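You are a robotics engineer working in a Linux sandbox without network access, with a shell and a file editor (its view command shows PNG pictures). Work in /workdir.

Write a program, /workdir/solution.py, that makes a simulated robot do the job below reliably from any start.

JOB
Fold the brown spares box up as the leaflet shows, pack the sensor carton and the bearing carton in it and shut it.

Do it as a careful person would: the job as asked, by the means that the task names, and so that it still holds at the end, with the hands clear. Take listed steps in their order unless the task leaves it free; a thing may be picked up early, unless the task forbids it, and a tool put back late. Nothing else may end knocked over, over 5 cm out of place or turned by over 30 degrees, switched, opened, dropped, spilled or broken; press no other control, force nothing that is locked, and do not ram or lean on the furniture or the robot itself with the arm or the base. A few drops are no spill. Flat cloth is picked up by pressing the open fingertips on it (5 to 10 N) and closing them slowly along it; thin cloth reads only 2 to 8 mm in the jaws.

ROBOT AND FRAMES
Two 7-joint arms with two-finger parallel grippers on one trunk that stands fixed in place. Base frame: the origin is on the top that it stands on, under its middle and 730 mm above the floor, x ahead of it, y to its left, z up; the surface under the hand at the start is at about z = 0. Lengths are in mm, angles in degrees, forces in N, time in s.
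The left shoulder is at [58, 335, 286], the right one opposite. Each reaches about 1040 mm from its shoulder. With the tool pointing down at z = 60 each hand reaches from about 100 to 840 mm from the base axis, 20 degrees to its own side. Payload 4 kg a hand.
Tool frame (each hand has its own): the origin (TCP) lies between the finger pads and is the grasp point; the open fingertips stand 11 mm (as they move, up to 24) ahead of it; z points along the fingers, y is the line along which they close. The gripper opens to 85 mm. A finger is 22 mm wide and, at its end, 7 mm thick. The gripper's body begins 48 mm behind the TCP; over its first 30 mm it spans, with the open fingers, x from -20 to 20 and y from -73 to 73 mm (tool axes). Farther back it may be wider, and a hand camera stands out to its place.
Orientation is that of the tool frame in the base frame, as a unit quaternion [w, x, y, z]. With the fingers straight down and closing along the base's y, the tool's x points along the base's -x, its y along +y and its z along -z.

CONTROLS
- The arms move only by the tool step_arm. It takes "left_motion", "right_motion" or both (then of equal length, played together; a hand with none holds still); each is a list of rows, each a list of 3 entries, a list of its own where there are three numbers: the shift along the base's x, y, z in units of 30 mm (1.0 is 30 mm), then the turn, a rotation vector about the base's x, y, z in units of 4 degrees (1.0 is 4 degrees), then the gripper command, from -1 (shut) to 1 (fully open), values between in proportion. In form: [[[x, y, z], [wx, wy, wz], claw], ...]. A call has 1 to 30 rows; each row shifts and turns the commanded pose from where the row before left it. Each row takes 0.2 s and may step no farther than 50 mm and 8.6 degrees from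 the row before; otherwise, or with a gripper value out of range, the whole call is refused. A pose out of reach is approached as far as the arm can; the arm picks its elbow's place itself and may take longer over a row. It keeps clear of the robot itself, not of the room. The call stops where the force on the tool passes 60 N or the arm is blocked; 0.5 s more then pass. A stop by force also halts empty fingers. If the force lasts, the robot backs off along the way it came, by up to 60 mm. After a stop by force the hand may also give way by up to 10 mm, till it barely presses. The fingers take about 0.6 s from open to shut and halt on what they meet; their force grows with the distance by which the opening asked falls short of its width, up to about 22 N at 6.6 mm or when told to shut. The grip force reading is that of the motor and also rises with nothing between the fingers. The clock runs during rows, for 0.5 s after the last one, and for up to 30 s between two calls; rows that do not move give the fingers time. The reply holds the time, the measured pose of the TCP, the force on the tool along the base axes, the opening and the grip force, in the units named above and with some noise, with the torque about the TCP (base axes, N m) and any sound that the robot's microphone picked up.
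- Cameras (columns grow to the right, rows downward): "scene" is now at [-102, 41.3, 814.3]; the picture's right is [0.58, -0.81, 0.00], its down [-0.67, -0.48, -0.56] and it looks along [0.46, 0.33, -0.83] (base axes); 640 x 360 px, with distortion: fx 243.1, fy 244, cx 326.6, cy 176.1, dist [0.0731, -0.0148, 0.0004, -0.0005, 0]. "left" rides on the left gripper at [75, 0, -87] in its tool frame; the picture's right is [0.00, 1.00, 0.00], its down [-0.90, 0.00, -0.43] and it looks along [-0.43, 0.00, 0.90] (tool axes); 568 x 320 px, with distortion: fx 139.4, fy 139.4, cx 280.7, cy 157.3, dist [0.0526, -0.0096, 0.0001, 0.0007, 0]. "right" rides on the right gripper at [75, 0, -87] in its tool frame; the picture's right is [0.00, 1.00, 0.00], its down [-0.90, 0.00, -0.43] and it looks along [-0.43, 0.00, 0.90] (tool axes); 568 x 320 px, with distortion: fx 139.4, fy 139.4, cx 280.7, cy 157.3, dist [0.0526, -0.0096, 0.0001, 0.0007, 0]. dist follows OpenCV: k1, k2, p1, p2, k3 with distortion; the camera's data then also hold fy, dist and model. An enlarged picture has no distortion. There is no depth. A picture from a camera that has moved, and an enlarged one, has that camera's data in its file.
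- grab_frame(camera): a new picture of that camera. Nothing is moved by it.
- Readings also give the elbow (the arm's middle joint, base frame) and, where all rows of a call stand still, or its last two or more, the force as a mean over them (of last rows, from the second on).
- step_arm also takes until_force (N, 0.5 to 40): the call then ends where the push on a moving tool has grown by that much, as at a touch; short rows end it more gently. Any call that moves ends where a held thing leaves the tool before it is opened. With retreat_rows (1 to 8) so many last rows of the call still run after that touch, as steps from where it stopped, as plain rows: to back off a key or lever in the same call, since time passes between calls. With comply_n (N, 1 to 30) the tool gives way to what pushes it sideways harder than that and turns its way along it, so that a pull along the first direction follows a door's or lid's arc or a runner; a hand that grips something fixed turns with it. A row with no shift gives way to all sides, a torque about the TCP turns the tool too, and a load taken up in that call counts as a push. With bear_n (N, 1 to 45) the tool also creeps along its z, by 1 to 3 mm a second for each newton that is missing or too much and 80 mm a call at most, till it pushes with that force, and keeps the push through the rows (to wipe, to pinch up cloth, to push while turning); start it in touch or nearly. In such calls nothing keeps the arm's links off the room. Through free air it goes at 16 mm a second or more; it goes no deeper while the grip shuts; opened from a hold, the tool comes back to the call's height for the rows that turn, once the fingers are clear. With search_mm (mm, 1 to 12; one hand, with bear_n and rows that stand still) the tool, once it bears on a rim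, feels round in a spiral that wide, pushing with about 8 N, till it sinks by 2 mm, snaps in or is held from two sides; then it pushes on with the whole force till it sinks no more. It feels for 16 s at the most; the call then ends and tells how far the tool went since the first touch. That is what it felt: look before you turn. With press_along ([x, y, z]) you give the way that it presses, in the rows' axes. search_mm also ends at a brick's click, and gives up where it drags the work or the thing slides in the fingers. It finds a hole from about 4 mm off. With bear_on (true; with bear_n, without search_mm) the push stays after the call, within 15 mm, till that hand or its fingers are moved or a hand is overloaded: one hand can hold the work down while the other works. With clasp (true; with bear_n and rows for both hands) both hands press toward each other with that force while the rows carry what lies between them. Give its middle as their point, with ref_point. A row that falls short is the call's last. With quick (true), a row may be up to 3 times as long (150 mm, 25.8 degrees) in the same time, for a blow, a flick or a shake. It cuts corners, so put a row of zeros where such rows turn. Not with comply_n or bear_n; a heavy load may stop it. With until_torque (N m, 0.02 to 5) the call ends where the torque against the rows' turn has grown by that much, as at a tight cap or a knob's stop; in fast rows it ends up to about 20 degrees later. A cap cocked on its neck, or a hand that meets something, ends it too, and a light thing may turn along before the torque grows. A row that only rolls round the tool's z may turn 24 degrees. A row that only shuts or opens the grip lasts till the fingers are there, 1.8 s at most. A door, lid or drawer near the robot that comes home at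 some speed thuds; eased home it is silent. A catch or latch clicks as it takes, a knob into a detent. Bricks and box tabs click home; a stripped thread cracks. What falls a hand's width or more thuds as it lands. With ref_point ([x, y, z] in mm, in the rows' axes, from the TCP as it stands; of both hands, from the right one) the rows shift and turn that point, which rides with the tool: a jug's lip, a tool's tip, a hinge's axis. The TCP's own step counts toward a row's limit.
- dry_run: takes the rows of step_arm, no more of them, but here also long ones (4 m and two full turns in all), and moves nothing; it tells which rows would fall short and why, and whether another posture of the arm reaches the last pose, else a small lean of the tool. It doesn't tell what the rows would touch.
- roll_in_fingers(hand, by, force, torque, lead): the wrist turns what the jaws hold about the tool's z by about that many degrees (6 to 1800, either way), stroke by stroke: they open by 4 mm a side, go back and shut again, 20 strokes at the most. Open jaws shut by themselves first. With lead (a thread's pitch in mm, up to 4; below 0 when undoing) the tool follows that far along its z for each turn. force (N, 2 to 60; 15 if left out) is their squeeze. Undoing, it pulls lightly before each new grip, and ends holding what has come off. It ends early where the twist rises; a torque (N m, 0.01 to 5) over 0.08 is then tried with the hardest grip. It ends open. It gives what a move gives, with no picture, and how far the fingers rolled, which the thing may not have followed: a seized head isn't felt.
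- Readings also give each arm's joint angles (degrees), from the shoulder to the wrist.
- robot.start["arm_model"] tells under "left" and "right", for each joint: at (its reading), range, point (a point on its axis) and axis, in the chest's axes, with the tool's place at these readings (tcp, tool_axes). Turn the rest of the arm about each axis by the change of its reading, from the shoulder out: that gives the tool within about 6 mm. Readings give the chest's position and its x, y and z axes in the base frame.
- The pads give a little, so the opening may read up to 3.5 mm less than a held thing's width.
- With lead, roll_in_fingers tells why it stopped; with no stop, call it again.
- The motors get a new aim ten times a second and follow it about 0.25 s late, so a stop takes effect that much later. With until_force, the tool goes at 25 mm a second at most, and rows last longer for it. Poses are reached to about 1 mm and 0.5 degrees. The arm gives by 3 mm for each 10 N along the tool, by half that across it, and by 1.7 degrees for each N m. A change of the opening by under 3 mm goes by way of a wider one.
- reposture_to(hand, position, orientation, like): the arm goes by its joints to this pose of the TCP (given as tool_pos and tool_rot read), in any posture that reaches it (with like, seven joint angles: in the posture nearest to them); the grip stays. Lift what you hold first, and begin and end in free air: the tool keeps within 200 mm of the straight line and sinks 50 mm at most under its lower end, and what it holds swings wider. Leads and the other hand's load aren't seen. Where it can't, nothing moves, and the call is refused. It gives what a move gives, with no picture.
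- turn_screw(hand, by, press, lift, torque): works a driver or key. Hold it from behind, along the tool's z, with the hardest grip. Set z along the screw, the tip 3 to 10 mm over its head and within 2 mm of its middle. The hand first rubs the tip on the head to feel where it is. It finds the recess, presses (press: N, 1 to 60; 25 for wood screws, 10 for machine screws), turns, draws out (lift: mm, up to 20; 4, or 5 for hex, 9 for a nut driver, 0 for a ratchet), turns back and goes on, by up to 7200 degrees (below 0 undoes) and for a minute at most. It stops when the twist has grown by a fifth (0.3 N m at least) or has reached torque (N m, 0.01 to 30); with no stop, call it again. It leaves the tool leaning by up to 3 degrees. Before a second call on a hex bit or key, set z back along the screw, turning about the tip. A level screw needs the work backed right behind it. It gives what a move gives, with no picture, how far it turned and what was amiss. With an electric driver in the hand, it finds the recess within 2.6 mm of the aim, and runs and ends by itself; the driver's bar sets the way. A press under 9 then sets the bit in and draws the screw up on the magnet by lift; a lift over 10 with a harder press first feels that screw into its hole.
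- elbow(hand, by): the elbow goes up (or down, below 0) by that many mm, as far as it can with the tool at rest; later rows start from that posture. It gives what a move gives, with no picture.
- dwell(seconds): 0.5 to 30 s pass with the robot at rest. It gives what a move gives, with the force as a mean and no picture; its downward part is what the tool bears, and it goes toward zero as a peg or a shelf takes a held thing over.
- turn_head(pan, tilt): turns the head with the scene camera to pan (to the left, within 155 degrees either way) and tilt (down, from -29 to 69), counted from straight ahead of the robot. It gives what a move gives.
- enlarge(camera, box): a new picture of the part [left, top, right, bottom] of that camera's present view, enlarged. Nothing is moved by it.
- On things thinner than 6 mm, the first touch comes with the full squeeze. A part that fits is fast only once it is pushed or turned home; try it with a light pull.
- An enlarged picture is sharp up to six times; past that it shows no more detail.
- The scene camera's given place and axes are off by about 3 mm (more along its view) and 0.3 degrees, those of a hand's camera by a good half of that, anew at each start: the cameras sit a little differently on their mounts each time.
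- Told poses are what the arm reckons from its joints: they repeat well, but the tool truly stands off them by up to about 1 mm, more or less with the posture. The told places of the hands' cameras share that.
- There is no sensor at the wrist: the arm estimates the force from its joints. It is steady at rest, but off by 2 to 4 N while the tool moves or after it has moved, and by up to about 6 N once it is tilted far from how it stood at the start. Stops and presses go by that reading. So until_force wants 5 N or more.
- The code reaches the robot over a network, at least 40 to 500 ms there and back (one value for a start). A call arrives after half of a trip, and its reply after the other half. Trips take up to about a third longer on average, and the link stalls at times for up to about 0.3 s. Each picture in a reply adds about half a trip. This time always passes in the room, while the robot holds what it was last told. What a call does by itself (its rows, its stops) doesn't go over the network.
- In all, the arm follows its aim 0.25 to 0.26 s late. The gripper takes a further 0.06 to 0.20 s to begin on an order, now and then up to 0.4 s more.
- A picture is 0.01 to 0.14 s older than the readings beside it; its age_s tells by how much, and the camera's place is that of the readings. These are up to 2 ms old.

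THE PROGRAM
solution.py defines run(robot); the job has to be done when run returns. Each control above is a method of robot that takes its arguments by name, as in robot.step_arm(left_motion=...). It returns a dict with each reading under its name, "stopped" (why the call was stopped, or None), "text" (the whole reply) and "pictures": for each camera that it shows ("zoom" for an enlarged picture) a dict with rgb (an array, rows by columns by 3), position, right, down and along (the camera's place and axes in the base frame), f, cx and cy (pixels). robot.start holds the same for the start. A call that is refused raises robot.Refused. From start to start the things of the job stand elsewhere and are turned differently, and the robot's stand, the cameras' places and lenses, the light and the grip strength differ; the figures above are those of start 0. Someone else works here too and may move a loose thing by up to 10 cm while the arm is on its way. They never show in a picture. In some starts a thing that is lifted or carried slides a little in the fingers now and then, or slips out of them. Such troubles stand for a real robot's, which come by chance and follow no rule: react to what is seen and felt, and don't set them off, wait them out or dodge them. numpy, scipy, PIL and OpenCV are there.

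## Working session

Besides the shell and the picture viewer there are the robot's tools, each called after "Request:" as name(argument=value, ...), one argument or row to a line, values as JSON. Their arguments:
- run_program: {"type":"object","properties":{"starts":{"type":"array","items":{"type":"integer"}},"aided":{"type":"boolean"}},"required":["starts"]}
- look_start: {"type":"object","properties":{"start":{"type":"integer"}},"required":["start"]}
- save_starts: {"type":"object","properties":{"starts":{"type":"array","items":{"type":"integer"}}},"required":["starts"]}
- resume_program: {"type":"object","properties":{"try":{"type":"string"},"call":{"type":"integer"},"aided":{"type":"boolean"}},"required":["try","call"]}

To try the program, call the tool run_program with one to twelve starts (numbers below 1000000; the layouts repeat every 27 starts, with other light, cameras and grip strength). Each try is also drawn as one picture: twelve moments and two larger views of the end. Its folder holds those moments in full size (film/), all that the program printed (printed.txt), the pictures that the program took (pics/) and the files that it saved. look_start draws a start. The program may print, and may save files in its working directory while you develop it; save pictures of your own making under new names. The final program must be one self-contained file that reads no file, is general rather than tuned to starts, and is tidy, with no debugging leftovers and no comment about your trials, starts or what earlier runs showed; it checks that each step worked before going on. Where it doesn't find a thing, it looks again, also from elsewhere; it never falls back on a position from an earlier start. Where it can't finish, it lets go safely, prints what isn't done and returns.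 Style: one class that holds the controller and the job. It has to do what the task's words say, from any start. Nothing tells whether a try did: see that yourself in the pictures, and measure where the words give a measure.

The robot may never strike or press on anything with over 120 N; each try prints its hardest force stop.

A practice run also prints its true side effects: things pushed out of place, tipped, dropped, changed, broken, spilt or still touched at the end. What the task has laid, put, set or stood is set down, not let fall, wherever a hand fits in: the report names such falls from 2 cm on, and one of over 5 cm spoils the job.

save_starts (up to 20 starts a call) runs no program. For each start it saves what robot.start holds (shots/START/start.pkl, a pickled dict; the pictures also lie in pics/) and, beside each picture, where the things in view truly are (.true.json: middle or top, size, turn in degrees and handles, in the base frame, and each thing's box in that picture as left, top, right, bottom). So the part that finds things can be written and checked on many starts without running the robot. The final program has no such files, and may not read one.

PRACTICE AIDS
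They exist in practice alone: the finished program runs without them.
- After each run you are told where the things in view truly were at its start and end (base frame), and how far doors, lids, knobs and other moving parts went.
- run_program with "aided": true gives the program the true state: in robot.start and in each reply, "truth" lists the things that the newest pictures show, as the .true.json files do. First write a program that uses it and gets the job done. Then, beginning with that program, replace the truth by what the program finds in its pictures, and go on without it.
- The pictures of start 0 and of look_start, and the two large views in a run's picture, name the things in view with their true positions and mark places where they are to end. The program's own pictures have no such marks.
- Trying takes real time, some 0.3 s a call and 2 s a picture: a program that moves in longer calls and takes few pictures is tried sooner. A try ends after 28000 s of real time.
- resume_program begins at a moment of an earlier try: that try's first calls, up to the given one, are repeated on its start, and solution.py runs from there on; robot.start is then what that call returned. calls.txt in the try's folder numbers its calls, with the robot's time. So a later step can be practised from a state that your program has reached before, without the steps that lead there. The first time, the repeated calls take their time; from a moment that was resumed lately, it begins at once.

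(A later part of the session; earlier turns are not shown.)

Request:
run_program(
  starts=[134,135,136,137,138,139,140,141,142,144,145,146],
)

```text
start 134: the program ran to its end; ended at 614 s after 342 calls; force stops 0; side effects: none; picture: runs/069_start134/film.png
truly, at the start (base frame, mm): brown spares box middle [245.0, 416.0, 2.0], turned 79.0 degrees; sensor carton middle [368.0, 609.0, 10.0], turned -178.0 degrees; brown spares box inside top [244.0, 416.0, 3.0], turned 79.0 degrees; bearing carton middle [191.0, 590.0, 10.0], turned -96.0 degrees; green plug middle [64.0, 791.0, 6.0], turned -90.0 degrees; grey plug middle [109.0, 782.0, 6.0], turned 90.0 degrees; yellow plug middle [154.0, 795.0, 6.0], turned -90.0 degrees; blue plug middle [199.0, 785.0, 6.0], turned -90.0 degrees; orange t-shirt middle [265.0, -102.0, 13.0], its own corners (two of the hem, then the upper outer ends) [[434.0, 63.0, 16.0], [442.0, -277.0, 8.0], [223.0, -230.0, 1.0], [125.0, 86.0, 5.0]], the middle of its top edge [162.0, -194.0, 2.0], 55% lying open; wiring chart middle [-194.0, 985.0, 133.0], turned 90.0 degrees; brown spares box left front ear middle [315.0, 290.0, 2.0], turned to -0.0 degrees (shut 90.0, open 0.0); brown spares box right lid wing middle [90.0, 548.0, 2.0], turned to 0.0 degrees (shut 90.0, open 0.0); brown spares box right back ear middle [179.0, 541.0, 2.0], turned to 0.0 degrees (shut 90.0, open 0.0); brown spares box left side middle [224.0, 308.0, 2.0], turned to 0.0 degrees (shut 90.0, open 0.0)
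truly, at the end (base frame, mm): brown spares box middle [389.0, 258.0, 2.0], turned 106.0 degrees; sensor carton middle [414.0, 264.0, 13.0], turned 105.0 degrees; brown spares box inside top [387.0, 258.0, 3.0], turned 106.0 degrees; bearing carton middle [362.0, 248.0, 13.0], turned -75.0 degrees; brown spares box right lid wing middle [363.0, 335.0, 31.0], turned to 94.4 degrees (shut 90.0, open 0.0); brown spares box right side middle [365.0, 342.0, 25.0], turned to 90.2 degrees (shut 90.0, open 0.0); brown spares box right back ear middle [311.0, 299.0, 25.0], turned to 89.4 degrees (shut 90.0, open 0.0); brown spares box lid middle [382.0, 256.0, 48.0], turned to 93.1 degrees (shut 90.0, open 0.0); brown spares box back wall middle [324.0, 240.0, 25.0], turned to 87.3 degrees (shut 90.0, open 0.0); brown spares box wall top middle [450.0, 276.0, 49.0], turned to 87.5 degrees (shut 90.0, open 0.0); brown spares box lid flap middle [442.0, 273.0, 28.0], turned to 86.5 degrees (shut 90.0, open 0.0); brown spares box inner wall middle [446.0, 275.0, 26.0], turned to 91.6 degrees (shut 90.0, open 0.0); brown spares box front wall middle [453.0, 276.0, 25.0], turned to 89.4 degrees (shut 90.0, open 0.0); brown spares box left lid wing middle [406.0, 180.0, 31.0], turned to 96.8 degrees (shut 90.0, open 0.0); brown spares box left side middle [412.0, 175.0, 25.0], turned to 89.3 degrees (shut 90.0, open 0.0); brown spares box left back ear middle [344.0, 183.0, 25.0], turned to 89.4 degrees (shut 90.0, open 0.0)
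truly, parts that move: brown spares box left front ear turns from 90 (shut) to 0 (open) degrees: -0 at the start, -73.7 to 145.9 on the way, 89.6 at the end; brown spares box right lid wing turns from 90 (shut) to 0 (open) degrees: 0 at the start, 0 to 161.6 on the way, 94.4 at the end; brown spares box right back ear turns from 90 (shut) to 0 (open) degrees: 0 at the start, -74.3 to 147.7 on the way, 89.4 at the end; brown spares box left side turns from 90 (shut) to 0 (open) degrees: 0 at the start, -0.1 to 159.3 on the way, 89.3 at the end; brown spares box right front ear turns from 90 (shut) to 0 (open) degrees: -0 at the start, -74.3 to 143.2 on the way, 89.6 at the end; brown spares box right side turns from 90 (shut) to 0 (open) degrees: 0 at the start, 0 to 159.5 on the way, 90.2 at the end; brown spares box front wall turns from 90 (shut) to 0 (open) degrees: -0 at the start, -0.1 to 90.6 on the way, 89.4 at the end; brown spares box wall top turns from 90 (shut) to 0 (open) degrees: -0 at the start, -1.1 to 98.6 on the way, 87.5 at the end
The box is folded, packed and shut.

start 135: the program ran to its end; ended at 671 s after 344 calls; force stops 0; side effects: none; picture: runs/069_start135/film.png
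truly, at the start (base frame, mm): brown spares box middle [349.0, 406.0, 2.0], turned 110.0 degrees; sensor carton middle [360.0, 631.0, 10.0], turned 164.0 degrees; brown spares box inside top [347.0, 406.0, 3.0], turned 110.0 degrees; bearing carton middle [250.0, 593.0, 10.0], turned -62.0 degrees; brown spares box front wall middle [434.0, 437.0, 2.0], turned to -0.0 degrees (shut 90.0, open 0.0); brown spares box wall top middle [459.0, 446.0, 2.0], turned to -0.0 degrees (shut 90.0, open 0.0); orange t-shirt middle [265.0, -102.0, 13.0], its own corners (two of the hem, then the upper outer ends) [[434.0, 63.0, 16.0], [442.0, -277.0, 8.0], [223.0, -230.0, 1.0], [125.0, 86.0, 5.0]], the middle of its top edge [162.0, -194.0, 2.0], 55% lying open; brown spares box right side middle [311.0, 510.0, 2.0], turned to 0.0 degrees (shut 90.0, open 0.0); brown spares box right front ear middle [398.0, 541.0, 2.0], turned to -0.0 degrees (shut 90.0, open 0.0); brown spares box inner wall middle [484.0, 455.0, 2.0], turned to -0.0 degrees (shut 90.0, open 0.0); brown spares box back wall middle [264.0, 375.0, 2.0], turned to -0.0 degrees (shut 90.0, open 0.0); brown spares box left side middle [387.0, 303.0, 2.0], turned to 0.0 degrees (shut 90.0, open 0.0); brown spares box left front ear middle [473.0, 334.0, 2.0], turned to -0.0 degrees (shut 90.0, open 0.0); brown spares box right back ear middle [227.0, 479.0, 2.0], turned to 0.0 degrees (shut 90.0, open 0.0); brown spares box left back ear middle [302.0, 272.0, 2.0], turned to 0.0 degrees (shut 90.0, open 0.0); brown spares box lid middle [184.0, 346.0, 2.0], turned to -0.0 degrees (shut 90.0, open 0.0)
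truly, at the end (base frame, mm): brown spares box middle [390.0, 256.0, 2.0], turned 106.0 degrees; sensor carton middle [413.0, 262.0, 13.0], turned 105.0 degrees; brown spares box inside top [389.0, 256.0, 3.0], turned 106.0 degrees; bearing carton middle [362.0, 249.0, 13.0], turned -75.0 degrees; brown spares box right lid wing middle [364.0, 333.0, 31.0], turned to 94.4 degrees (shut 90.0, open 0.0); brown spares box right side middle [366.0, 339.0, 25.0], turned to 90.3 degrees (shut 90.0, open 0.0); brown spares box right back ear middle [313.0, 296.0, 25.0], turned to 89.4 degrees (shut 90.0, open 0.0); brown spares box lid middle [383.0, 254.0, 49.0], turned to 92.5 degrees (shut 90.0, open 0.0); brown spares box back wall middle [325.0, 238.0, 25.0], turned to 87.3 degrees (shut 90.0, open 0.0); brown spares box wall top middle [451.0, 274.0, 49.0], turned to 87.9 degrees (shut 90.0, open 0.0); brown spares box lid flap middle [443.0, 272.0, 30.0], turned to 87.0 degrees (shut 90.0, open 0.0); brown spares box inner wall middle [448.0, 273.0, 26.0], turned to 91.2 degrees (shut 90.0, open 0.0); brown spares box front wall middle [454.0, 275.0, 25.0], turned to 89.4 degrees (shut 90.0, open 0.0); brown spares box left lid wing middle [408.0, 178.0, 31.0], turned to 96.4 degrees (shut 90.0, open 0.0); brown spares box left side middle [414.0, 173.0, 25.0], turned to 89.2 degrees (shut 90.0, open 0.0); brown spares box left back ear middle [346.0, 181.0, 25.0], turned to 89.4 degrees (shut 90.0, open 0.0)
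truly, parts that move: brown spares box front wall turns from 90 (shut) to 0 (open) degrees: -0 at the start, -0.1 to 90.6 on the way, 89.4 at the end; brown spares box wall top turns from 90 (shut) to 0 (open) degrees: -0 at the start, -1.1 to 98.7 on the way, 87.9 at the end; brown spares box right side turns from 90 (shut) to 0 (open) degrees: 0 at the start, 0 to 160 on the way, 90.3 at the end; brown spares box right front ear turns from 90 (shut) to 0 (open) degrees: -0 at the start, -75.8 to 144.9 on the way, 89.6 at the end; brown spares box inner wall turns from 90 (shut) to 0 (open) degrees: -0 at the start, -0.9 to 110.7 on the way, 91.2 at the end; brown spares box back wall turns from 90 (shut) to 0 (open) degrees: -0 at the start, -0.2 to 90.6 on the way, 87.3 at the end; brown spares box left side turns from 90 (shut) to 0 (open) degrees: 0 at the start, -0.1 to 159.1 on the way, 89.2 at the end; brown spares box left front ear turns from 90 (shut) to 0 (open) degrees: -0 at the start, -73.1 to 140.4 on the way, 89.6 at the end
The box is folded, packed and shut.

start 136: the program ran to its end; ended at 699 s after 339 calls; force stops 0; side effects: none; picture: runs/069_start136/film.png
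truly, at the start (base frame, mm): brown spares box middle [325.0, 319.0, 2.0], turned 103.0 degrees; sensor carton middle [428.0, 523.0, 10.0], turned -90.0 degrees; brown spares box inside top [323.0, 318.0, 3.0], turned 103.0 degrees; bearing carton middle [224.0, 538.0, 10.0], turned -60.0 degrees; yellow plug middle [154.0, 695.0, 6.0], turned -90.0 degrees; blue plug middle [199.0, 685.0, 6.0], turned -90.0 degrees; grey plug middle [109.0, 682.0, 6.0], turned 90.0 degrees; green plug middle [64.0, 691.0, 6.0], turned -90.0 degrees; brown spares box left side middle [350.0, 211.0, 2.0], turned to 0.0 degrees (shut 90.0, open 0.0); brown spares box left back ear middle [263.0, 191.0, 2.0], turned to 0.0 degrees (shut 90.0, open 0.0); brown spares box left front ear middle [440.0, 233.0, 2.0], turned to -0.0 degrees (shut 90.0, open 0.0); orange t-shirt middle [265.0, -202.0, 13.0], its own corners (two of the hem, then the upper outer ends) [[434.0, -37.0, 16.0], [442.0, -377.0, 8.0], [223.0, -330.0, 1.0], [125.0, -14.0, 5.0]], the middle of its top edge [162.0, -294.0, 2.0], 55% lying open; brown spares box left lid wing middle [174.0, 181.0, 2.0], turned to 0.0 degrees (shut 90.0, open 0.0); brown spares box right back ear middle [212.0, 405.0, 2.0], turned to 0.0 degrees (shut 90.0, open 0.0); brown spares box right side middle [299.0, 426.0, 2.0], turned to 0.0 degrees (shut 90.0, open 0.0); brown spares box right lid wing middle [128.0, 374.0, 2.0], turned to 0.0 degrees (shut 90.0, open 0.0)
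truly, at the end (base frame, mm): brown spares box middle [388.0, 259.0, 2.0], turned 105.0 degrees; sensor carton middle [411.0, 262.0, 13.0], turned -76.0 degrees; brown spares box inside top [386.0, 259.0, 3.0], turned 105.0 degrees; bearing carton middle [361.0, 250.0, 13.0], turned -76.0 degrees; brown spares box right lid wing middle [363.0, 336.0, 30.0], turned to 94.5 degrees (shut 90.0, open 0.0); brown spares box right side middle [365.0, 342.0, 25.0], turned to 90.3 degrees (shut 90.0, open 0.0); brown spares box right back ear middle [311.0, 300.0, 25.0], turned to 89.4 degrees (shut 90.0, open 0.0); brown spares box lid middle [381.0, 257.0, 48.0], turned to 93.3 degrees (shut 90.0, open 0.0); brown spares box back wall middle [323.0, 241.0, 25.0], turned to 87.4 degrees (shut 90.0, open 0.0); brown spares box wall top middle [449.0, 276.0, 49.0], turned to 91.0 degrees (shut 90.0, open 0.0); brown spares box lid flap middle [441.0, 274.0, 28.0], turned to 86.3 degrees (shut 90.0, open 0.0); brown spares box inner wall middle [446.0, 275.0, 25.0], turned to 88.1 degrees (shut 90.0, open 0.0); brown spares box front wall middle [453.0, 277.0, 25.0], turned to 89.4 degrees (shut 90.0, open 0.0); brown spares box left lid wing middle [405.0, 180.0, 30.0], turned to 94.5 degrees (shut 90.0, open 0.0); brown spares box left side middle [411.0, 175.0, 25.0], turned to 89.5 degrees (shut 90.0, open 0.0); brown spares box left back ear middle [343.0, 184.0, 25.0], turned to 89.4 degrees (shut 90.0, open 0.0)
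truly, parts that move: brown spares box left side turns from 90 (shut) to 0 (open) degrees: 0 at the start, 0 to 159.1 on the way, 89.5 at the end; brown spares box left back ear turns from 90 (shut) to 0 (open) degrees: 0 at the start, -73.1 to 143.8 on the way, 89.4 at the end; brown spares box left front ear turns from 90 (shut) to 0 (open) degrees: -0 at the start, -73.2 to 139.9 on the way, 89.6 at the end; brown spares box left lid wing turns from 90 (shut) to 0 (open) degrees: 0 at the start, 0 to 172 on the way, 94.5 at the end; brown spares box right back ear turns from 90 (shut) to 0 (open) degrees: 0 at the start, -76.3 to 148.9 on the way, 89.4 at the end; brown spares box right side turns from 90 (shut) to 0 (open) degrees: 0 at the start, 0 to 160.1 on the way, 90.3 at the end; brown spares box right lid wing turns from 90 (shut) to 0 (open) degrees: 0 at the start, 0 to 161.2 on the way, 94.5 at the end; brown spares box right front ear turns from 90 (shut) to 0 (open) degrees: -0 at the start, -76.3 to 146.8 on the way, 89.6 at the end
The box is folded, packed and shut.

start 137: the program ran to its end; ended at 684 s after 336 calls; force stops 0; side effects: none; picture: runs/069_start137/film.png
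truly, at the start (base frame, mm): brown spares box middle [311.0, 401.0, 2.0], turned 97.0 degrees; sensor carton middle [291.0, 626.0, 10.0], turned 7.0 degrees; brown spares box inside top [309.0, 401.0, 3.0], turned 97.0 degrees; bearing carton middle [135.0, 612.0, 10.0], turned 130.0 degrees; green plug middle [64.0, 791.0, 6.0], turned -90.0 degrees; grey plug middle [109.0, 782.0, 6.0], turned 90.0 degrees; yellow plug middle [154.0, 795.0, 6.0], turned -90.0 degrees; blue plug middle [199.0, 785.0, 6.0], turned -90.0 degrees; orange t-shirt middle [265.0, -102.0, 13.0], its own corners (two of the hem, then the upper outer ends) [[434.0, 63.0, 16.0], [442.0, -277.0, 8.0], [223.0, -230.0, 1.0], [125.0, 86.0, 5.0]], the middle of its top edge [162.0, -194.0, 2.0], 55% lying open; wiring chart middle [-194.0, 985.0, 133.0], turned 90.0 degrees; brown spares box left side middle [324.0, 292.0, 2.0], turned to 0.0 degrees (shut 90.0, open 0.0); brown spares box left front ear middle [415.0, 302.0, 2.0], turned to -0.0 degrees (shut 90.0, open 0.0); brown spares box left back ear middle [234.0, 281.0, 2.0], turned to 0.0 degrees (shut 90.0, open 0.0); brown spares box right lid wing middle [123.0, 479.0, 2.0], turned to 0.0 degrees (shut 90.0, open 0.0); brown spares box right back ear middle [209.0, 500.0, 2.0], turned to 0.0 degrees (shut 90.0, open 0.0); brown spares box left lid wing middle [145.0, 282.0, 2.0], turned to 0.0 degrees (shut 90.0, open 0.0)
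truly, at the end (base frame, mm): brown spares box middle [390.0, 258.0, 2.0], turned 105.0 degrees; sensor carton middle [411.0, 263.0, 13.0], turned -76.0 degrees; brown spares box inside top [388.0, 257.0, 3.0], turned 105.0 degrees; bearing carton middle [362.0, 251.0, 13.0], turned 104.0 degrees; brown spares box right lid wing middle [365.0, 335.0, 30.0], turned to 94.5 degrees (shut 90.0, open 0.0); brown spares box right side middle [367.0, 341.0, 25.0], turned to 90.1 degrees (shut 90.0, open 0.0); brown spares box right back ear middle [313.0, 300.0, 25.0], turned to 89.4 degrees (shut 90.0, open 0.0); brown spares box lid middle [383.0, 256.0, 48.0], turned to 93.1 degrees (shut 90.0, open 0.0); brown spares box back wall middle [324.0, 240.0, 25.0], turned to 87.4 degrees (shut 90.0, open 0.0); brown spares box wall top middle [451.0, 274.0, 49.0], turned to 90.0 degrees (shut 90.0, open 0.0); brown spares box lid flap middle [443.0, 272.0, 28.0], turned to 86.5 degrees (shut 90.0, open 0.0); brown spares box inner wall middle [447.0, 273.0, 25.0], turned to 89.1 degrees (shut 90.0, open 0.0); brown spares box front wall middle [454.0, 275.0, 25.0], turned to 89.4 degrees (shut 90.0, open 0.0); brown spares box left lid wing middle [406.0, 179.0, 31.0], turned to 96.4 degrees (shut 90.0, open 0.0); brown spares box left side middle [412.0, 174.0, 25.0], turned to 89.3 degrees (shut 90.0, open 0.0); brown spares box left back ear middle [344.0, 183.0, 25.0], turned to 89.4 degrees (shut 90.0, open 0.0)
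truly, parts that move: brown spares box left side turns from 90 (shut) to 0 (open) degrees: 0 at the start, -0.1 to 159.3 on the way, 89.3 at the end; brown spares box left front ear turns from 90 (shut) to 0 (open) degrees: -0 at the start, -73.7 to 142.6 on the way, 89.6 at the end; brown spares box left back ear turns from 90 (shut) to 0 (open) degrees: 0 at the start, -73.6 to 140.6 on the way, 89.4 at the end; brown spares box right lid wing turns from 90 (shut) to 0 (open) degrees: 0 at the start, 0 to 161.3 on the way, 94.5 at the end; brown spares box right back ear turns from 90 (shut) to 0 (open) degrees: 0 at the start, -75.6 to 151.5 on the way, 89.4 at the end; brown spares box left lid wing turns from 90 (shut) to 0 (open) degrees: 0 at the start, 0 to 172 on the way, 96.4 at the end; brown spares box right side turns from 90 (shut) to 0 (open) degrees: 0 at the start, 0 to 159.9 on the way, 90.1 at the end; brown spares box right front ear turns from 90 (shut) to 0 (open) degrees: -0 at the start, -75.7 to 143 on the way, 89.6 at the end
The box is folded, packed and shut.

start 138: the program ran to its end; ended at 633 s after 343 calls; force stops 0; side effects: none; picture: runs/069_start138/film.png
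truly, at the start (base frame, mm): brown spares box middle [284.0, 398.0, 2.0], turned 126.0 degrees; sensor carton middle [299.0, 611.0, 10.0], turned -108.0 degrees; brown spares box inside top [282.0, 397.0, 3.0], turned 126.0 degrees; bearing carton middle [203.0, 598.0, 10.0], turned 17.0 degrees; blue plug middle [199.0, 785.0, 6.0], turned -90.0 degrees; yellow plug middle [154.0, 795.0, 6.0], turned -90.0 degrees; grey plug middle [109.0, 782.0, 6.0], turned 90.0 degrees; green plug middle [64.0, 791.0, 6.0], turned -90.0 degrees; orange t-shirt middle [265.0, -102.0, 13.0], its own corners (two of the hem, then the upper outer ends) [[434.0, 64.0, 16.0], [442.0, -277.0, 8.0], [223.0, -230.0, 1.0], [125.0, 86.0, 5.0]], the middle of its top edge [162.0, -194.0, 2.0], 55% lying open; brown spares box right front ear middle [294.0, 541.0, 2.0], turned to -0.0 degrees (shut 90.0, open 0.0); brown spares box right side middle [219.0, 487.0, 2.0], turned to 0.0 degrees (shut 90.0, open 0.0); brown spares box left back ear middle [276.0, 256.0, 2.0], turned to 0.0 degrees (shut 90.0, open 0.0); brown spares box left lid wing middle [198.0, 212.0, 2.0], turned to 0.0 degrees (shut 90.0, open 0.0); brown spares box left side middle [348.0, 308.0, 2.0], turned to 0.0 degrees (shut 90.0, open 0.0); brown spares box right back ear middle [146.0, 434.0, 2.0], turned to 0.0 degrees (shut 90.0, open 0.0)
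truly, at the end (base frame, mm): brown spares box middle [389.0, 257.0, 2.0], turned 105.0 degrees; sensor carton middle [412.0, 264.0, 13.0], turned -75.0 degrees; brown spares box inside top [388.0, 257.0, 3.0], turned 105.0 degrees; bearing carton middle [362.0, 250.0, 13.0], turned -75.0 degrees; brown spares box right lid wing middle [364.0, 334.0, 31.0], turned to 95.1 degrees (shut 90.0, open 0.0); brown spares box right side middle [366.0, 340.0, 25.0], turned to 90.6 degrees (shut 90.0, open 0.0); brown spares box right back ear middle [312.0, 298.0, 25.0], turned to 89.4 degrees (shut 90.0, open 0.0); brown spares box lid middle [382.0, 255.0, 49.0], turned to 92.4 degrees (shut 90.0, open 0.0); brown spares box back wall middle [324.0, 239.0, 25.0], turned to 87.3 degrees (shut 90.0, open 0.0); brown spares box wall top middle [450.0, 274.0, 49.0], turned to 89.0 degrees (shut 90.0, open 0.0); brown spares box lid flap middle [442.0, 272.0, 30.0], turned to 87.2 degrees (shut 90.0, open 0.0); brown spares box inner wall middle [447.0, 273.0, 26.0], turned to 90.2 degrees (shut 90.0, open 0.0); brown spares box front wall middle [454.0, 275.0, 25.0], turned to 89.4 degrees (shut 90.0, open 0.0); brown spares box left lid wing middle [407.0, 179.0, 31.0], turned to 96.5 degrees (shut 90.0, open 0.0); brown spares box left side middle [412.0, 174.0, 25.0], turned to 89.2 degrees (shut 90.0, open 0.0); brown spares box left back ear middle [344.0, 182.0, 25.0], turned to 89.4 degrees (shut 90.0, open 0.0)
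truly, parts that move: brown spares box right front ear turns from 90 (shut) to 0 (open) degrees: -0 at the start, -76.3 to 142.2 on the way, 89.6 at the end; brown spares box right side turns from 90 (shut) to 0 (open) degrees: 0 at the start, 0 to 160.1 on the way, 90.6 at the end; brown spares box left back ear turns from 90 (shut) to 0 (open) degrees: 0 at the start, -73.5 to 142.9 on the way, 89.4 at the end; brown spares box left lid wing turns from 90 (shut) to 0 (open) degrees: 0 at the start, 0 to 172 on the way, 96.5 at the end; brown spares box left side turns from 90 (shut) to 0 (open) degrees: 0 at the start, 0 to 159.3 on the way, 89.2 at the end; brown spares box right back ear turns from 90 (shut) to 0 (open) degrees: 0 at the start, -76.2 to 153.5 on the way, 89.4 at the end; brown spares box front wall turns from 90 (shut) to 0 (open) degrees: -0 at the start, -0.1 to 90.6 on the way, 89.4 at the end; brown spares box wall top turns from 90 (shut) to 0 (open) degrees: -0 at the start, -1.2 to 98.6 on the way, 89 at the end
The box is folded, packed and shut.

start 139: the program ran to its end; ended at 623 s after 341 calls; force stops 0; side effects: none; picture: runs/069_start139/film.png
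truly, at the start (base frame, mm): brown spares box middle [266.0, 344.0, 2.0], turned 97.0 degrees; sensor carton middle [407.0, 539.0, 10.0], turned 15.0 degrees; brown spares box inside top [265.0, 344.0, 3.0], turned 97.0 degrees; bearing carton middle [196.0, 549.0, 10.0], turned -25.0 degrees; yellow plug middle [204.0, 745.0, 6.0], turned -90.0 degrees; blue plug middle [249.0, 735.0, 6.0], turned -90.0 degrees; grey plug middle [159.0, 732.0, 6.0], turned 90.0 degrees; green plug middle [114.0, 741.0, 6.0], turned -90.0 degrees; orange t-shirt middle [315.0, -152.0, 13.0], its own corners (two of the hem, then the upper outer ends) [[484.0, 13.0, 16.0], [492.0, -327.0, 8.0], [273.0, -280.0, 1.0], [175.0, 36.0, 5.0]], the middle of its top edge [212.0, -244.0, 2.0], 55% lying open; brown spares box left front ear middle [372.0, 247.0, 2.0], turned to -0.0 degrees (shut 90.0, open 0.0); brown spares box left side middle [281.0, 235.0, 2.0], turned to 0.0 degrees (shut 90.0, open 0.0); wiring chart middle [-145.0, 935.0, 133.0], turned 90.0 degrees; brown spares box right side middle [252.0, 453.0, 2.0], turned to 0.0 degrees (shut 90.0, open 0.0); brown spares box right back ear middle [163.0, 442.0, 2.0], turned to 0.0 degrees (shut 90.0, open 0.0); brown spares box right front ear middle [344.0, 465.0, 2.0], turned to -0.0 degrees (shut 90.0, open 0.0); brown spares box left back ear middle [192.0, 224.0, 2.0], turned to 0.0 degrees (shut 90.0, open 0.0)
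truly, at the end (base frame, mm): brown spares box middle [391.0, 259.0, 2.0], turned 105.0 degrees; sensor carton middle [411.0, 265.0, 13.0], turned -76.0 degrees; brown spares box inside top [389.0, 259.0, 3.0], turned 105.0 degrees; bearing carton middle [361.0, 251.0, 13.0], turned -76.0 degrees; brown spares box right lid wing middle [366.0, 336.0, 30.0], turned to 94.1 degrees (shut 90.0, open 0.0); brown spares box right side middle [369.0, 343.0, 25.0], turned to 90.3 degrees (shut 90.0, open 0.0); brown spares box right back ear middle [314.0, 301.0, 25.0], turned to 89.4 degrees (shut 90.0, open 0.0); brown spares box lid middle [384.0, 257.0, 47.0], turned to 93.6 degrees (shut 90.0, open 0.0); brown spares box back wall middle [326.0, 242.0, 25.0], turned to 87.4 degrees (shut 90.0, open 0.0); brown spares box wall top middle [452.0, 276.0, 49.0], turned to 83.8 degrees (shut 90.0, open 0.0); brown spares box lid flap middle [444.0, 274.0, 27.0], turned to 86.1 degrees (shut 90.0, open 0.0); brown spares box inner wall middle [449.0, 275.0, 26.0], turned to 95.3 degrees (shut 90.0, open 0.0); brown spares box front wall middle [456.0, 277.0, 25.0], turned to 89.4 degrees (shut 90.0, open 0.0); brown spares box left lid wing middle [407.0, 181.0, 30.0], turned to 96.3 degrees (shut 90.0, open 0.0); brown spares box left side middle [413.0, 175.0, 25.0], turned to 89.4 degrees (shut 90.0, open 0.0); brown spares box left back ear middle [345.0, 185.0, 25.0], turned to 89.4 degrees (shut 90.0, open 0.0)
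truly, parts that move: brown spares box left front ear turns from 90 (shut) to 0 (open) degrees: -0 at the start, -72.8 to 143.2 on the way, 89.6 at the end; brown spares box left side turns from 90 (shut) to 0 (open) degrees: 0 at the start, -0.1 to 159 on the way, 89.4 at the end; brown spares box right side turns from 90 (shut) to 0 (open) degrees: 0 at the start, 0 to 159.8 on the way, 90.3 at the end; brown spares box right back ear turns from 90 (shut) to 0 (open) degrees: 0 at the start, -75.1 to 148.5 on the way, 89.4 at the end; brown spares box right front ear turns from 90 (shut) to 0 (open) degrees: -0 at the start, -75.2 to 142.2 on the way, 89.6 at the end; brown spares box left back ear turns from 90 (shut) to 0 (open) degrees: 0 at the start, -72.8 to 142.4 on the way, 89.4 at the end; brown spares box front wall turns from 90 (shut) to 0 (open) degrees: -0 at the start, -0 to 90.7 on the way, 89.4 at the end; brown spares box wall top turns from 90 (shut) to 0 (open) degrees: -0 at the start, -0.3 to 98.7 on the way, 83.8 at the end
The box is folded, packed and shut.

start 140: the program ran to its end; ended at 675 s after 340 calls; force stops 0; side effects: none; picture: runs/069_start140/film.png
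truly, at the start (base frame, mm): brown spares box middle [358.0, 335.0, 2.0], turned 70.0 degrees; sensor carton middle [413.0, 555.0, 10.0], turned -152.0 degrees; brown spares box inside top [356.0, 336.0, 3.0], turned 70.0 degrees; bearing carton middle [215.0, 561.0, 10.0], turned 70.0 degrees; brown spares box left front ear middle [407.0, 200.0, 2.0], turned to -0.0 degrees (shut 90.0, open 0.0); orange t-shirt middle [315.0, -152.0, 13.0], its own corners (two of the hem, then the upper outer ends) [[484.0, 13.0, 16.0], [492.0, -327.0, 8.0], [273.0, -280.0, 1.0], [175.0, 36.0, 5.0]], the middle of its top edge [212.0, -244.0, 2.0], 55% lying open; brown spares box left side middle [320.0, 232.0, 2.0], turned to 0.0 degrees (shut 90.0, open 0.0); brown spares box right side middle [396.0, 439.0, 2.0], turned to 0.0 degrees (shut 90.0, open 0.0); brown spares box right back ear middle [311.0, 469.0, 2.0], turned to 0.0 degrees (shut 90.0, open 0.0); brown spares box right front ear middle [482.0, 407.0, 2.0], turned to -0.0 degrees (shut 90.0, open 0.0); blue plug middle [249.0, 735.0, 6.0], turned -90.0 degrees; brown spares box left back ear middle [236.0, 263.0, 2.0], turned to 0.0 degrees (shut 90.0, open 0.0); brown spares box right lid wing middle [225.0, 490.0, 2.0], turned to 0.0 degrees (shut 90.0, open 0.0); brown spares box wall top middle [468.0, 295.0, 2.0], turned to -0.0 degrees (shut 90.0, open 0.0); brown spares box inner wall middle [493.0, 286.0, 2.0], turned to -0.0 degrees (shut 90.0, open 0.0); brown spares box front wall middle [443.0, 304.0, 2.0], turned to -0.0 degrees (shut 90.0, open 0.0)
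truly, at the end (base frame, mm): brown spares box middle [391.0, 256.0, 2.0], turned 105.0 degrees; sensor carton middle [413.0, 263.0, 13.0], turned 103.0 degrees; brown spares box inside top [390.0, 256.0, 3.0], turned 105.0 degrees; bearing carton middle [364.0, 250.0, 13.0], turned 104.0 degrees; brown spares box right lid wing middle [366.0, 333.0, 30.0], turned to 94.2 degrees (shut 90.0, open 0.0); brown spares box right side middle [369.0, 339.0, 25.0], turned to 90.7 degrees (shut 90.0, open 0.0); brown spares box right back ear middle [315.0, 298.0, 25.0], turned to 89.4 degrees (shut 90.0, open 0.0); brown spares box lid middle [384.0, 254.0, 47.0], turned to 93.7 degrees (shut 90.0, open 0.0); brown spares box back wall middle [326.0, 239.0, 25.0], turned to 87.4 degrees (shut 90.0, open 0.0); brown spares box wall top middle [453.0, 272.0, 49.0], turned to 88.2 degrees (shut 90.0, open 0.0); brown spares box lid flap middle [445.0, 270.0, 27.0], turned to 85.9 degrees (shut 90.0, open 0.0); brown spares box inner wall middle [449.0, 271.0, 26.0], turned to 91.0 degrees (shut 90.0, open 0.0); brown spares box front wall middle [456.0, 273.0, 25.0], turned to 89.4 degrees (shut 90.0, open 0.0); brown spares box left lid wing middle [407.0, 177.0, 30.0], turned to 96.4 degrees (shut 90.0, open 0.0); brown spares box left side middle [413.0, 172.0, 25.0], turned to 89.4 degrees (shut 90.0, open 0.0); brown spares box left back ear middle [345.0, 182.0, 25.0], turned to 89.4 degrees (shut 90.0, open 0.0)
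truly, parts that move: brown spares box left front ear turns from 90 (shut) to 0 (open) degrees: -0 at the start, -73 to 136.4 on the way, 89.6 at the end; brown spares box left side turns from 90 (shut) to 0 (open) degrees: 0 at the start, 0 to 159.1 on the way, 89.4 at the end; brown spares box right side turns from 90 (shut) to 0 (open) degrees: 0 at the start, 0 to 159.5 on the way, 90.7 at the end; brown spares box right back ear turns from 90 (shut) to 0 (open) degrees: 0 at the start, -74.1 to 154.6 on the way, 89.4 at the end; brown spares box right front ear turns from 90 (shut) to 0 (open) degrees: -0 at the start, -74.2 to 141.5 on the way, 89.6 at the end; brown spares box left back ear turns from 90 (shut) to 0 (open) degrees: 0 at the start, -73 to 142 on the way, 89.4 at the end; brown spares box right lid wing turns from 90 (shut) to 0 (open) degrees: 0 at the start, 0 to 160.8 on the way, 94.2 at the end; brown spares box wall top turns from 90 (shut) to 0 (open) degrees: -0 at the start, -0.2 to 98.5 on the way, 88.2 at the end
The box is folded, packed and shut.

start 141: the program ran to its end; ended at 684 s after 365 calls; force stops 0; side effects: none; picture: runs/069_start141/film.png
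truly, at the start (base frame, mm): brown spares box middle [238.0, 401.0, 2.0], turned 69.0 degrees; sensor carton middle [311.0, 572.0, 10.0], turned 21.0 degrees; brown spares box inside top [236.0, 402.0, 3.0], turned 69.0 degrees; bearing carton middle [226.0, 608.0, 10.0], turned -111.0 degrees; blue plug middle [199.0, 785.0, 6.0], turned -90.0 degrees; brown spares box right lid wing middle [107.0, 558.0, 2.0], turned to 0.0 degrees (shut 90.0, open 0.0); brown spares box right back ear middle [194.0, 536.0, 2.0], turned to 0.0 degrees (shut 90.0, open 0.0); grey plug middle [109.0, 782.0, 6.0], turned 90.0 degrees; yellow plug middle [154.0, 795.0, 6.0], turned -90.0 degrees; orange t-shirt middle [265.0, -102.0, 13.0], its own corners (two of the hem, then the upper outer ends) [[434.0, 63.0, 16.0], [442.0, -277.0, 8.0], [223.0, -230.0, 1.0], [125.0, 86.0, 5.0]], the middle of its top edge [162.0, -194.0, 2.0], 55% lying open; green plug middle [64.0, 791.0, 6.0], turned -90.0 degrees; brown spares box right side middle [277.0, 504.0, 2.0], turned to 0.0 degrees (shut 90.0, open 0.0); brown spares box lid middle [74.0, 464.0, 2.0], turned to -0.0 degrees (shut 90.0, open 0.0); brown spares box back wall middle [154.0, 433.0, 2.0], turned to -0.0 degrees (shut 90.0, open 0.0); brown spares box left front ear middle [285.0, 265.0, 2.0], turned to -0.0 degrees (shut 90.0, open 0.0); brown spares box lid flap middle [-1.0, 493.0, 2.0], turned to 0.0 degrees (shut 90.0, open 0.0)
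truly, at the end (base frame, mm): brown spares box middle [390.0, 256.0, 2.0], turned 106.0 degrees; sensor carton middle [411.0, 263.0, 13.0], turned -75.0 degrees; brown spares box inside top [388.0, 256.0, 3.0], turned 106.0 degrees; bearing carton middle [359.0, 248.0, 13.0], turned 105.0 degrees; brown spares box right lid wing middle [364.0, 333.0, 31.0], turned to 94.8 degrees (shut 90.0, open 0.0); brown spares box right side middle [366.0, 340.0, 25.0], turned to 90.1 degrees (shut 90.0, open 0.0); brown spares box right back ear middle [312.0, 297.0, 25.0], turned to 89.4 degrees (shut 90.0, open 0.0); brown spares box lid middle [383.0, 254.0, 49.0], turned to 92.5 degrees (shut 90.0, open 0.0); brown spares box back wall middle [324.0, 238.0, 25.0], turned to 87.3 degrees (shut 90.0, open 0.0); brown spares box wall top middle [451.0, 274.0, 49.0], turned to 87.5 degrees (shut 90.0, open 0.0); brown spares box lid flap middle [443.0, 271.0, 30.0], turned to 87.0 degrees (shut 90.0, open 0.0); brown spares box inner wall middle [447.0, 273.0, 26.0], turned to 91.6 degrees (shut 90.0, open 0.0); brown spares box front wall middle [454.0, 275.0, 25.0], turned to 89.4 degrees (shut 90.0, open 0.0); brown spares box left lid wing middle [407.0, 178.0, 31.0], turned to 96.3 degrees (shut 90.0, open 0.0); brown spares box left side middle [413.0, 173.0, 25.0], turned to 89.2 degrees (shut 90.0, open 0.0); brown spares box left back ear middle [345.0, 181.0, 25.0], turned to 89.4 degrees (shut 90.0, open 0.0)
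truly, parts that move: brown spares box right lid wing turns from 90 (shut) to 0 (open) degrees: 0 at the start, 0 to 162 on the way, 94.8 at the end; brown spares box right back ear turns from 90 (shut) to 0 (open) degrees: 0 at the start, -74.3 to 151.2 on the way, 89.4 at the end; brown spares box right side turns from 90 (shut) to 0 (open) degrees: 0 at the start, 0 to 159.5 on the way, 90.1 at the end; brown spares box lid turns from 90 (shut) to 0 (open) degrees: -0 at the start, -1.9 to 92.5 on the way, 92.5 at the end; brown spares box back wall turns from 90 (shut) to 0 (open) degrees: -0 at the start, -0.2 to 90.5 on the way, 87.3 at the end; brown spares box left front ear turns from 90 (shut) to 0 (open) degrees: -0 at the start, -71.6 to 140.4 on the way, 89.6 at the end; brown spares box lid flap turns from 90 (shut) to 0 (open) degrees: 0 at the start, 0 to 113.4 on the way, 87 at the end; brown spares box right front ear turns from 90 (shut) to 0 (open) degrees: -0 at the start, -74.4 to 143.8 on the way, 89.6 at the end
The box is folded, packed and shut.

start 142: the program ran to its end; ended at 745 s after 375 calls; force stops 0; side effects: none; picture: runs/069_start142/film.png
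truly, at the start (base frame, mm): brown spares box middle [224.0, 334.0, 2.0], turned -123.0 degrees; sensor carton middle [122.0, 617.0, 10.0], turned 106.0 degrees; brown spares box inside top [226.0, 333.0, 3.0], turned -123.0 degrees; bearing carton middle [314.0, 647.0, 10.0], turned -158.0 degrees; brown spares box right lid wing middle [321.0, 153.0, 2.0], turned to 0.0 degrees (shut 90.0, open 0.0); grey plug middle [109.0, 782.0, 6.0], turned 90.0 degrees; green plug middle [64.0, 791.0, 6.0], turned -90.0 degrees; brown spares box lid flap middle [440.0, 195.0, 2.0], turned to 0.0 degrees (shut 90.0, open 0.0); orange t-shirt middle [265.0, -102.0, 13.0], its own corners (two of the hem, then the upper outer ends) [[434.0, 63.0, 16.0], [442.0, -277.0, 8.0], [223.0, -230.0, 1.0], [125.0, 86.0, 5.0]], the middle of its top edge [162.0, -194.0, 2.0], 55% lying open; brown spares box lid middle [372.0, 239.0, 2.0], turned to -0.0 degrees (shut 90.0, open 0.0); yellow plug middle [154.0, 795.0, 6.0], turned -90.0 degrees; brown spares box right back ear middle [240.0, 193.0, 2.0], turned to 0.0 degrees (shut 90.0, open 0.0); blue plug middle [199.0, 785.0, 6.0], turned -90.0 degrees; brown spares box back wall middle [300.0, 285.0, 2.0], turned to -0.0 degrees (shut 90.0, open 0.0); brown spares box left lid wing middle [428.0, 321.0, 2.0], turned to 0.0 degrees (shut 90.0, open 0.0); brown spares box left front ear middle [206.0, 476.0, 2.0], turned to -0.0 degrees (shut 90.0, open 0.0)
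truly, at the end (base frame, mm): brown spares box middle [391.0, 256.0, 2.0], turned 106.0 degrees; sensor carton middle [413.0, 263.0, 13.0], turned 106.0 degrees; brown spares box inside top [389.0, 255.0, 3.0], turned 106.0 degrees; bearing carton middle [360.0, 249.0, 13.0], turned 105.0 degrees; brown spares box right lid wing middle [364.0, 332.0, 30.0], turned to 94.8 degrees (shut 90.0, open 0.0); brown spares box right side middle [366.0, 339.0, 25.0], turned to 90.2 degrees (shut 90.0, open 0.0); brown spares box right back ear middle [313.0, 295.0, 25.0], turned to 89.4 degrees (shut 90.0, open 0.0); brown spares box lid middle [384.0, 254.0, 47.0], turned to 93.6 degrees (shut 90.0, open 0.0); brown spares box back wall middle [326.0, 237.0, 25.0], turned to 87.4 degrees (shut 90.0, open 0.0); brown spares box wall top middle [452.0, 273.0, 49.0], turned to 90.7 degrees (shut 90.0, open 0.0); brown spares box lid flap middle [444.0, 271.0, 27.0], turned to 86.0 degrees (shut 90.0, open 0.0); brown spares box inner wall middle [448.0, 272.0, 25.0], turned to 88.5 degrees (shut 90.0, open 0.0); brown spares box front wall middle [455.0, 274.0, 25.0], turned to 89.4 degrees (shut 90.0, open 0.0); brown spares box left lid wing middle [409.0, 178.0, 30.0], turned to 96.6 degrees (shut 90.0, open 0.0); brown spares box left side middle [415.0, 172.0, 25.0], turned to 89.4 degrees (shut 90.0, open 0.0); brown spares box left back ear middle [347.0, 180.0, 25.0], turned to 89.4 degrees (shut 90.0, open 0.0)
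truly, parts that move: brown spares box right lid wing turns from 90 (shut) to 0 (open) degrees: 0 at the start, 0 to 162 on the way, 94.8 at the end; brown spares box lid flap turns from 90 (shut) to 0 (open) degrees: 0 at the start, 0 to 115.2 on the way, 86 at the end; brown spares box lid turns from 90 (shut) to 0 (open) degrees: -0 at the start, -1.8 to 93.6 on the way, 93.6 at the end; brown spares box right back ear turns from 90 (shut) to 0 (open) degrees: 0 at the start, -76.7 to 151.2 on the way, 89.4 at the end; brown spares box back wall turns from 90 (shut) to 0 (open) degrees: -0 at the start, -0.2 to 90.6 on the way, 87.4 at the end; brown spares box left lid wing turns from 90 (shut) to 0 (open) degrees: 0 at the start, 0 to 172 on the way, 96.6 at the end; brown spares box left front ear turns from 90 (shut) to 0 (open) degrees: -0 at the start, -73.4 to 141.1 on the way, 89.6 at the end; brown spares box left side turns from 90 (shut) to 0 (open) degrees: 0 at the start, 0 to 159.2 on the way, 89.4 at the end
The box is folded, packed and shut.

start 144: the program ran to its end; ended at 679 s after 350 calls; force stops 0; side effects: none; picture: runs/069_start144/film.png
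truly, at the start (base frame, mm): brown spares box middle [336.0, 346.0, 2.0], turned 84.0 degrees; sensor carton middle [391.0, 533.0, 10.0], turned 100.0 degrees; brown spares box inside top [335.0, 346.0, 3.0], turned 84.0 degrees; bearing carton middle [199.0, 516.0, 10.0], turned 44.0 degrees; brown spares box left front ear middle [416.0, 226.0, 2.0], turned to -0.0 degrees (shut 90.0, open 0.0); green plug middle [64.0, 691.0, 6.0], turned -90.0 degrees; grey plug middle [109.0, 682.0, 6.0], turned 90.0 degrees; yellow plug middle [154.0, 695.0, 6.0], turned -90.0 degrees; brown spares box left side middle [324.0, 237.0, 2.0], turned to 0.0 degrees (shut 90.0, open 0.0); wiring chart middle [-195.0, 885.0, 133.0], turned 90.0 degrees; blue plug middle [199.0, 685.0, 6.0], turned -90.0 degrees; brown spares box inner wall middle [479.0, 330.0, 2.0], turned to -0.0 degrees (shut 90.0, open 0.0); brown spares box wall top middle [453.0, 333.0, 2.0], turned to -0.0 degrees (shut 90.0, open 0.0); brown spares box front wall middle [426.0, 336.0, 2.0], turned to -0.0 degrees (shut 90.0, open 0.0); brown spares box left back ear middle [235.0, 247.0, 2.0], turned to 0.0 degrees (shut 90.0, open 0.0); orange t-shirt middle [265.0, -202.0, 13.0], its own corners (two of the hem, then the upper outer ends) [[434.0, -36.0, 16.0], [442.0, -377.0, 8.0], [223.0, -330.0, 1.0], [125.0, -14.0, 5.0]], the middle of its top edge [162.0, -294.0, 2.0], 55% lying open
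truly, at the end (base frame, mm): brown spares box middle [392.0, 256.0, 2.0], turned 106.0 degrees; sensor carton middle [414.0, 263.0, 13.0], turned 105.0 degrees; brown spares box inside top [391.0, 255.0, 3.0], turned 106.0 degrees; bearing carton middle [364.0, 245.0, 13.0], turned 105.0 degrees; brown spares box right lid wing middle [366.0, 332.0, 31.0], turned to 94.2 degrees (shut 90.0, open 0.0); brown spares box right side middle [369.0, 339.0, 25.0], turned to 90.5 degrees (shut 90.0, open 0.0); brown spares box right back ear middle [315.0, 296.0, 25.0], turned to 89.4 degrees (shut 90.0, open 0.0); brown spares box lid middle [385.0, 254.0, 48.0], turned to 93.0 degrees (shut 90.0, open 0.0); brown spares box back wall middle [327.0, 237.0, 25.0], turned to 87.4 degrees (shut 90.0, open 0.0); brown spares box wall top middle [453.0, 273.0, 49.0], turned to 84.4 degrees (shut 90.0, open 0.0); brown spares box lid flap middle [445.0, 271.0, 29.0], turned to 86.6 degrees (shut 90.0, open 0.0); brown spares box inner wall middle [450.0, 272.0, 26.0], turned to 94.6 degrees (shut 90.0, open 0.0); brown spares box front wall middle [457.0, 274.0, 25.0], turned to 89.4 degrees (shut 90.0, open 0.0); brown spares box left lid wing middle [410.0, 178.0, 31.0], turned to 96.6 degrees (shut 90.0, open 0.0); brown spares box left side middle [416.0, 172.0, 25.0], turned to 89.3 degrees (shut 90.0, open 0.0); brown spares box left back ear middle [348.0, 180.0, 25.0], turned to 89.4 degrees (shut 90.0, open 0.0)
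truly, parts that move: brown spares box left front ear turns from 90 (shut) to 0 (open) degrees: -0 at the start, -72.9 to 140.1 on the way, 89.6 at the end; brown spares box left side turns from 90 (shut) to 0 (open) degrees: 0 at the start, -0.1 to 159 on the way, 89.3 at the end; brown spares box inner wall turns from 90 (shut) to 0 (open) degrees: -0 at the start, -0.8 to 110.9 on the way, 94.6 at the end; brown spares box wall top turns from 90 (shut) to 0 (open) degrees: -0 at the start, -1 to 98.5 on the way, 84.4 at the end; brown spares box front wall turns from 90 (shut) to 0 (open) degrees: -0 at the start, -0 to 90.7 on the way, 89.4 at the end; brown spares box left back ear turns from 90 (shut) to 0 (open) degrees: 0 at the start, -72.8 to 142.7 on the way, 89.4 at the end; brown spares box right side turns from 90 (shut) to 0 (open) degrees: 0 at the start, 0 to 160.1 on the way, 90.5 at the end; brown spares box right back ear turns from 90 (shut) to 0 (open) degrees: 0 at the start, -76.3 to 152.5 on the way, 89.4 at the end
The box is folded, packed and shut.

start 145: the program ran to its end; ended at 695 s after 354 calls; force stops 0; side effects: none; picture: runs/069_start145/film.png
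truly, at the start (base frame, mm): brown spares box middle [248.0, 264.0, 2.0], turned 63.0 degrees; sensor carton middle [341.0, 461.0, 10.0], turned 177.0 degrees; brown spares box inside top [247.0, 264.0, 3.0], turned 63.0 degrees; bearing carton middle [217.0, 521.0, 10.0], turned -130.0 degrees; brown spares box left front ear middle [279.0, 123.0, 2.0], turned to -0.0 degrees (shut 90.0, open 0.0); brown spares box inner wall middle [376.0, 197.0, 2.0], turned to 0.0 degrees (shut 90.0, open 0.0); brown spares box wall top middle [352.0, 210.0, 2.0], turned to -0.0 degrees (shut 90.0, open 0.0); orange t-shirt middle [265.0, -202.0, 13.0], its own corners (two of the hem, then the upper outer ends) [[434.0, -37.0, 16.0], [442.0, -377.0, 8.0], [223.0, -330.0, 1.0], [125.0, -14.0, 5.0]], the middle of its top edge [162.0, -294.0, 2.0], 55% lying open; brown spares box front wall middle [328.0, 222.0, 2.0], turned to -0.0 degrees (shut 90.0, open 0.0); blue plug middle [199.0, 685.0, 6.0], turned -90.0 degrees; brown spares box left side middle [197.0, 166.0, 2.0], turned to 0.0 degrees (shut 90.0, open 0.0); brown spares box right side middle [299.0, 361.0, 2.0], turned to 0.0 degrees (shut 90.0, open 0.0); yellow plug middle [154.0, 695.0, 6.0], turned -90.0 degrees; brown spares box right back ear middle [219.0, 402.0, 2.0], turned to 0.0 degrees (shut 90.0, open 0.0); brown spares box right front ear middle [381.0, 319.0, 2.0], turned to -0.0 degrees (shut 90.0, open 0.0); grey plug middle [109.0, 682.0, 6.0], turned 90.0 degrees
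truly, at the end (base frame, mm): brown spares box middle [394.0, 259.0, 2.0], turned 105.0 degrees; sensor carton middle [421.0, 263.0, 13.0], turned 105.0 degrees; brown spares box inside top [392.0, 258.0, 3.0], turned 105.0 degrees; bearing carton middle [368.0, 251.0, 13.0], turned -77.0 degrees; brown spares box right lid wing middle [369.0, 336.0, 30.0], turned to 94.8 degrees (shut 90.0, open 0.0); brown spares box right side middle [372.0, 342.0, 25.0], turned to 90.6 degrees (shut 90.0, open 0.0); brown spares box right back ear middle [317.0, 301.0, 25.0], turned to 89.4 degrees (shut 90.0, open 0.0); brown spares box lid middle [387.0, 257.0, 47.0], turned to 93.6 degrees (shut 90.0, open 0.0); brown spares box back wall middle [328.0, 242.0, 25.0], turned to 87.4 degrees (shut 90.0, open 0.0); brown spares box wall top middle [455.0, 275.0, 49.0], turned to 88.6 degrees (shut 90.0, open 0.0); brown spares box lid flap middle [447.0, 273.0, 27.0], turned to 86.0 degrees (shut 90.0, open 0.0); brown spares box inner wall middle [451.0, 274.0, 26.0], turned to 90.6 degrees (shut 90.0, open 0.0); brown spares box front wall middle [458.0, 276.0, 25.0], turned to 89.4 degrees (shut 90.0, open 0.0); brown spares box left lid wing middle [410.0, 180.0, 30.0], turned to 96.3 degrees (shut 90.0, open 0.0); brown spares box left side middle [416.0, 175.0, 25.0], turned to 90.1 degrees (shut 90.0, open 0.0); brown spares box left back ear middle [347.0, 185.0, 25.0], turned to 89.4 degrees (shut 90.0, open 0.0)
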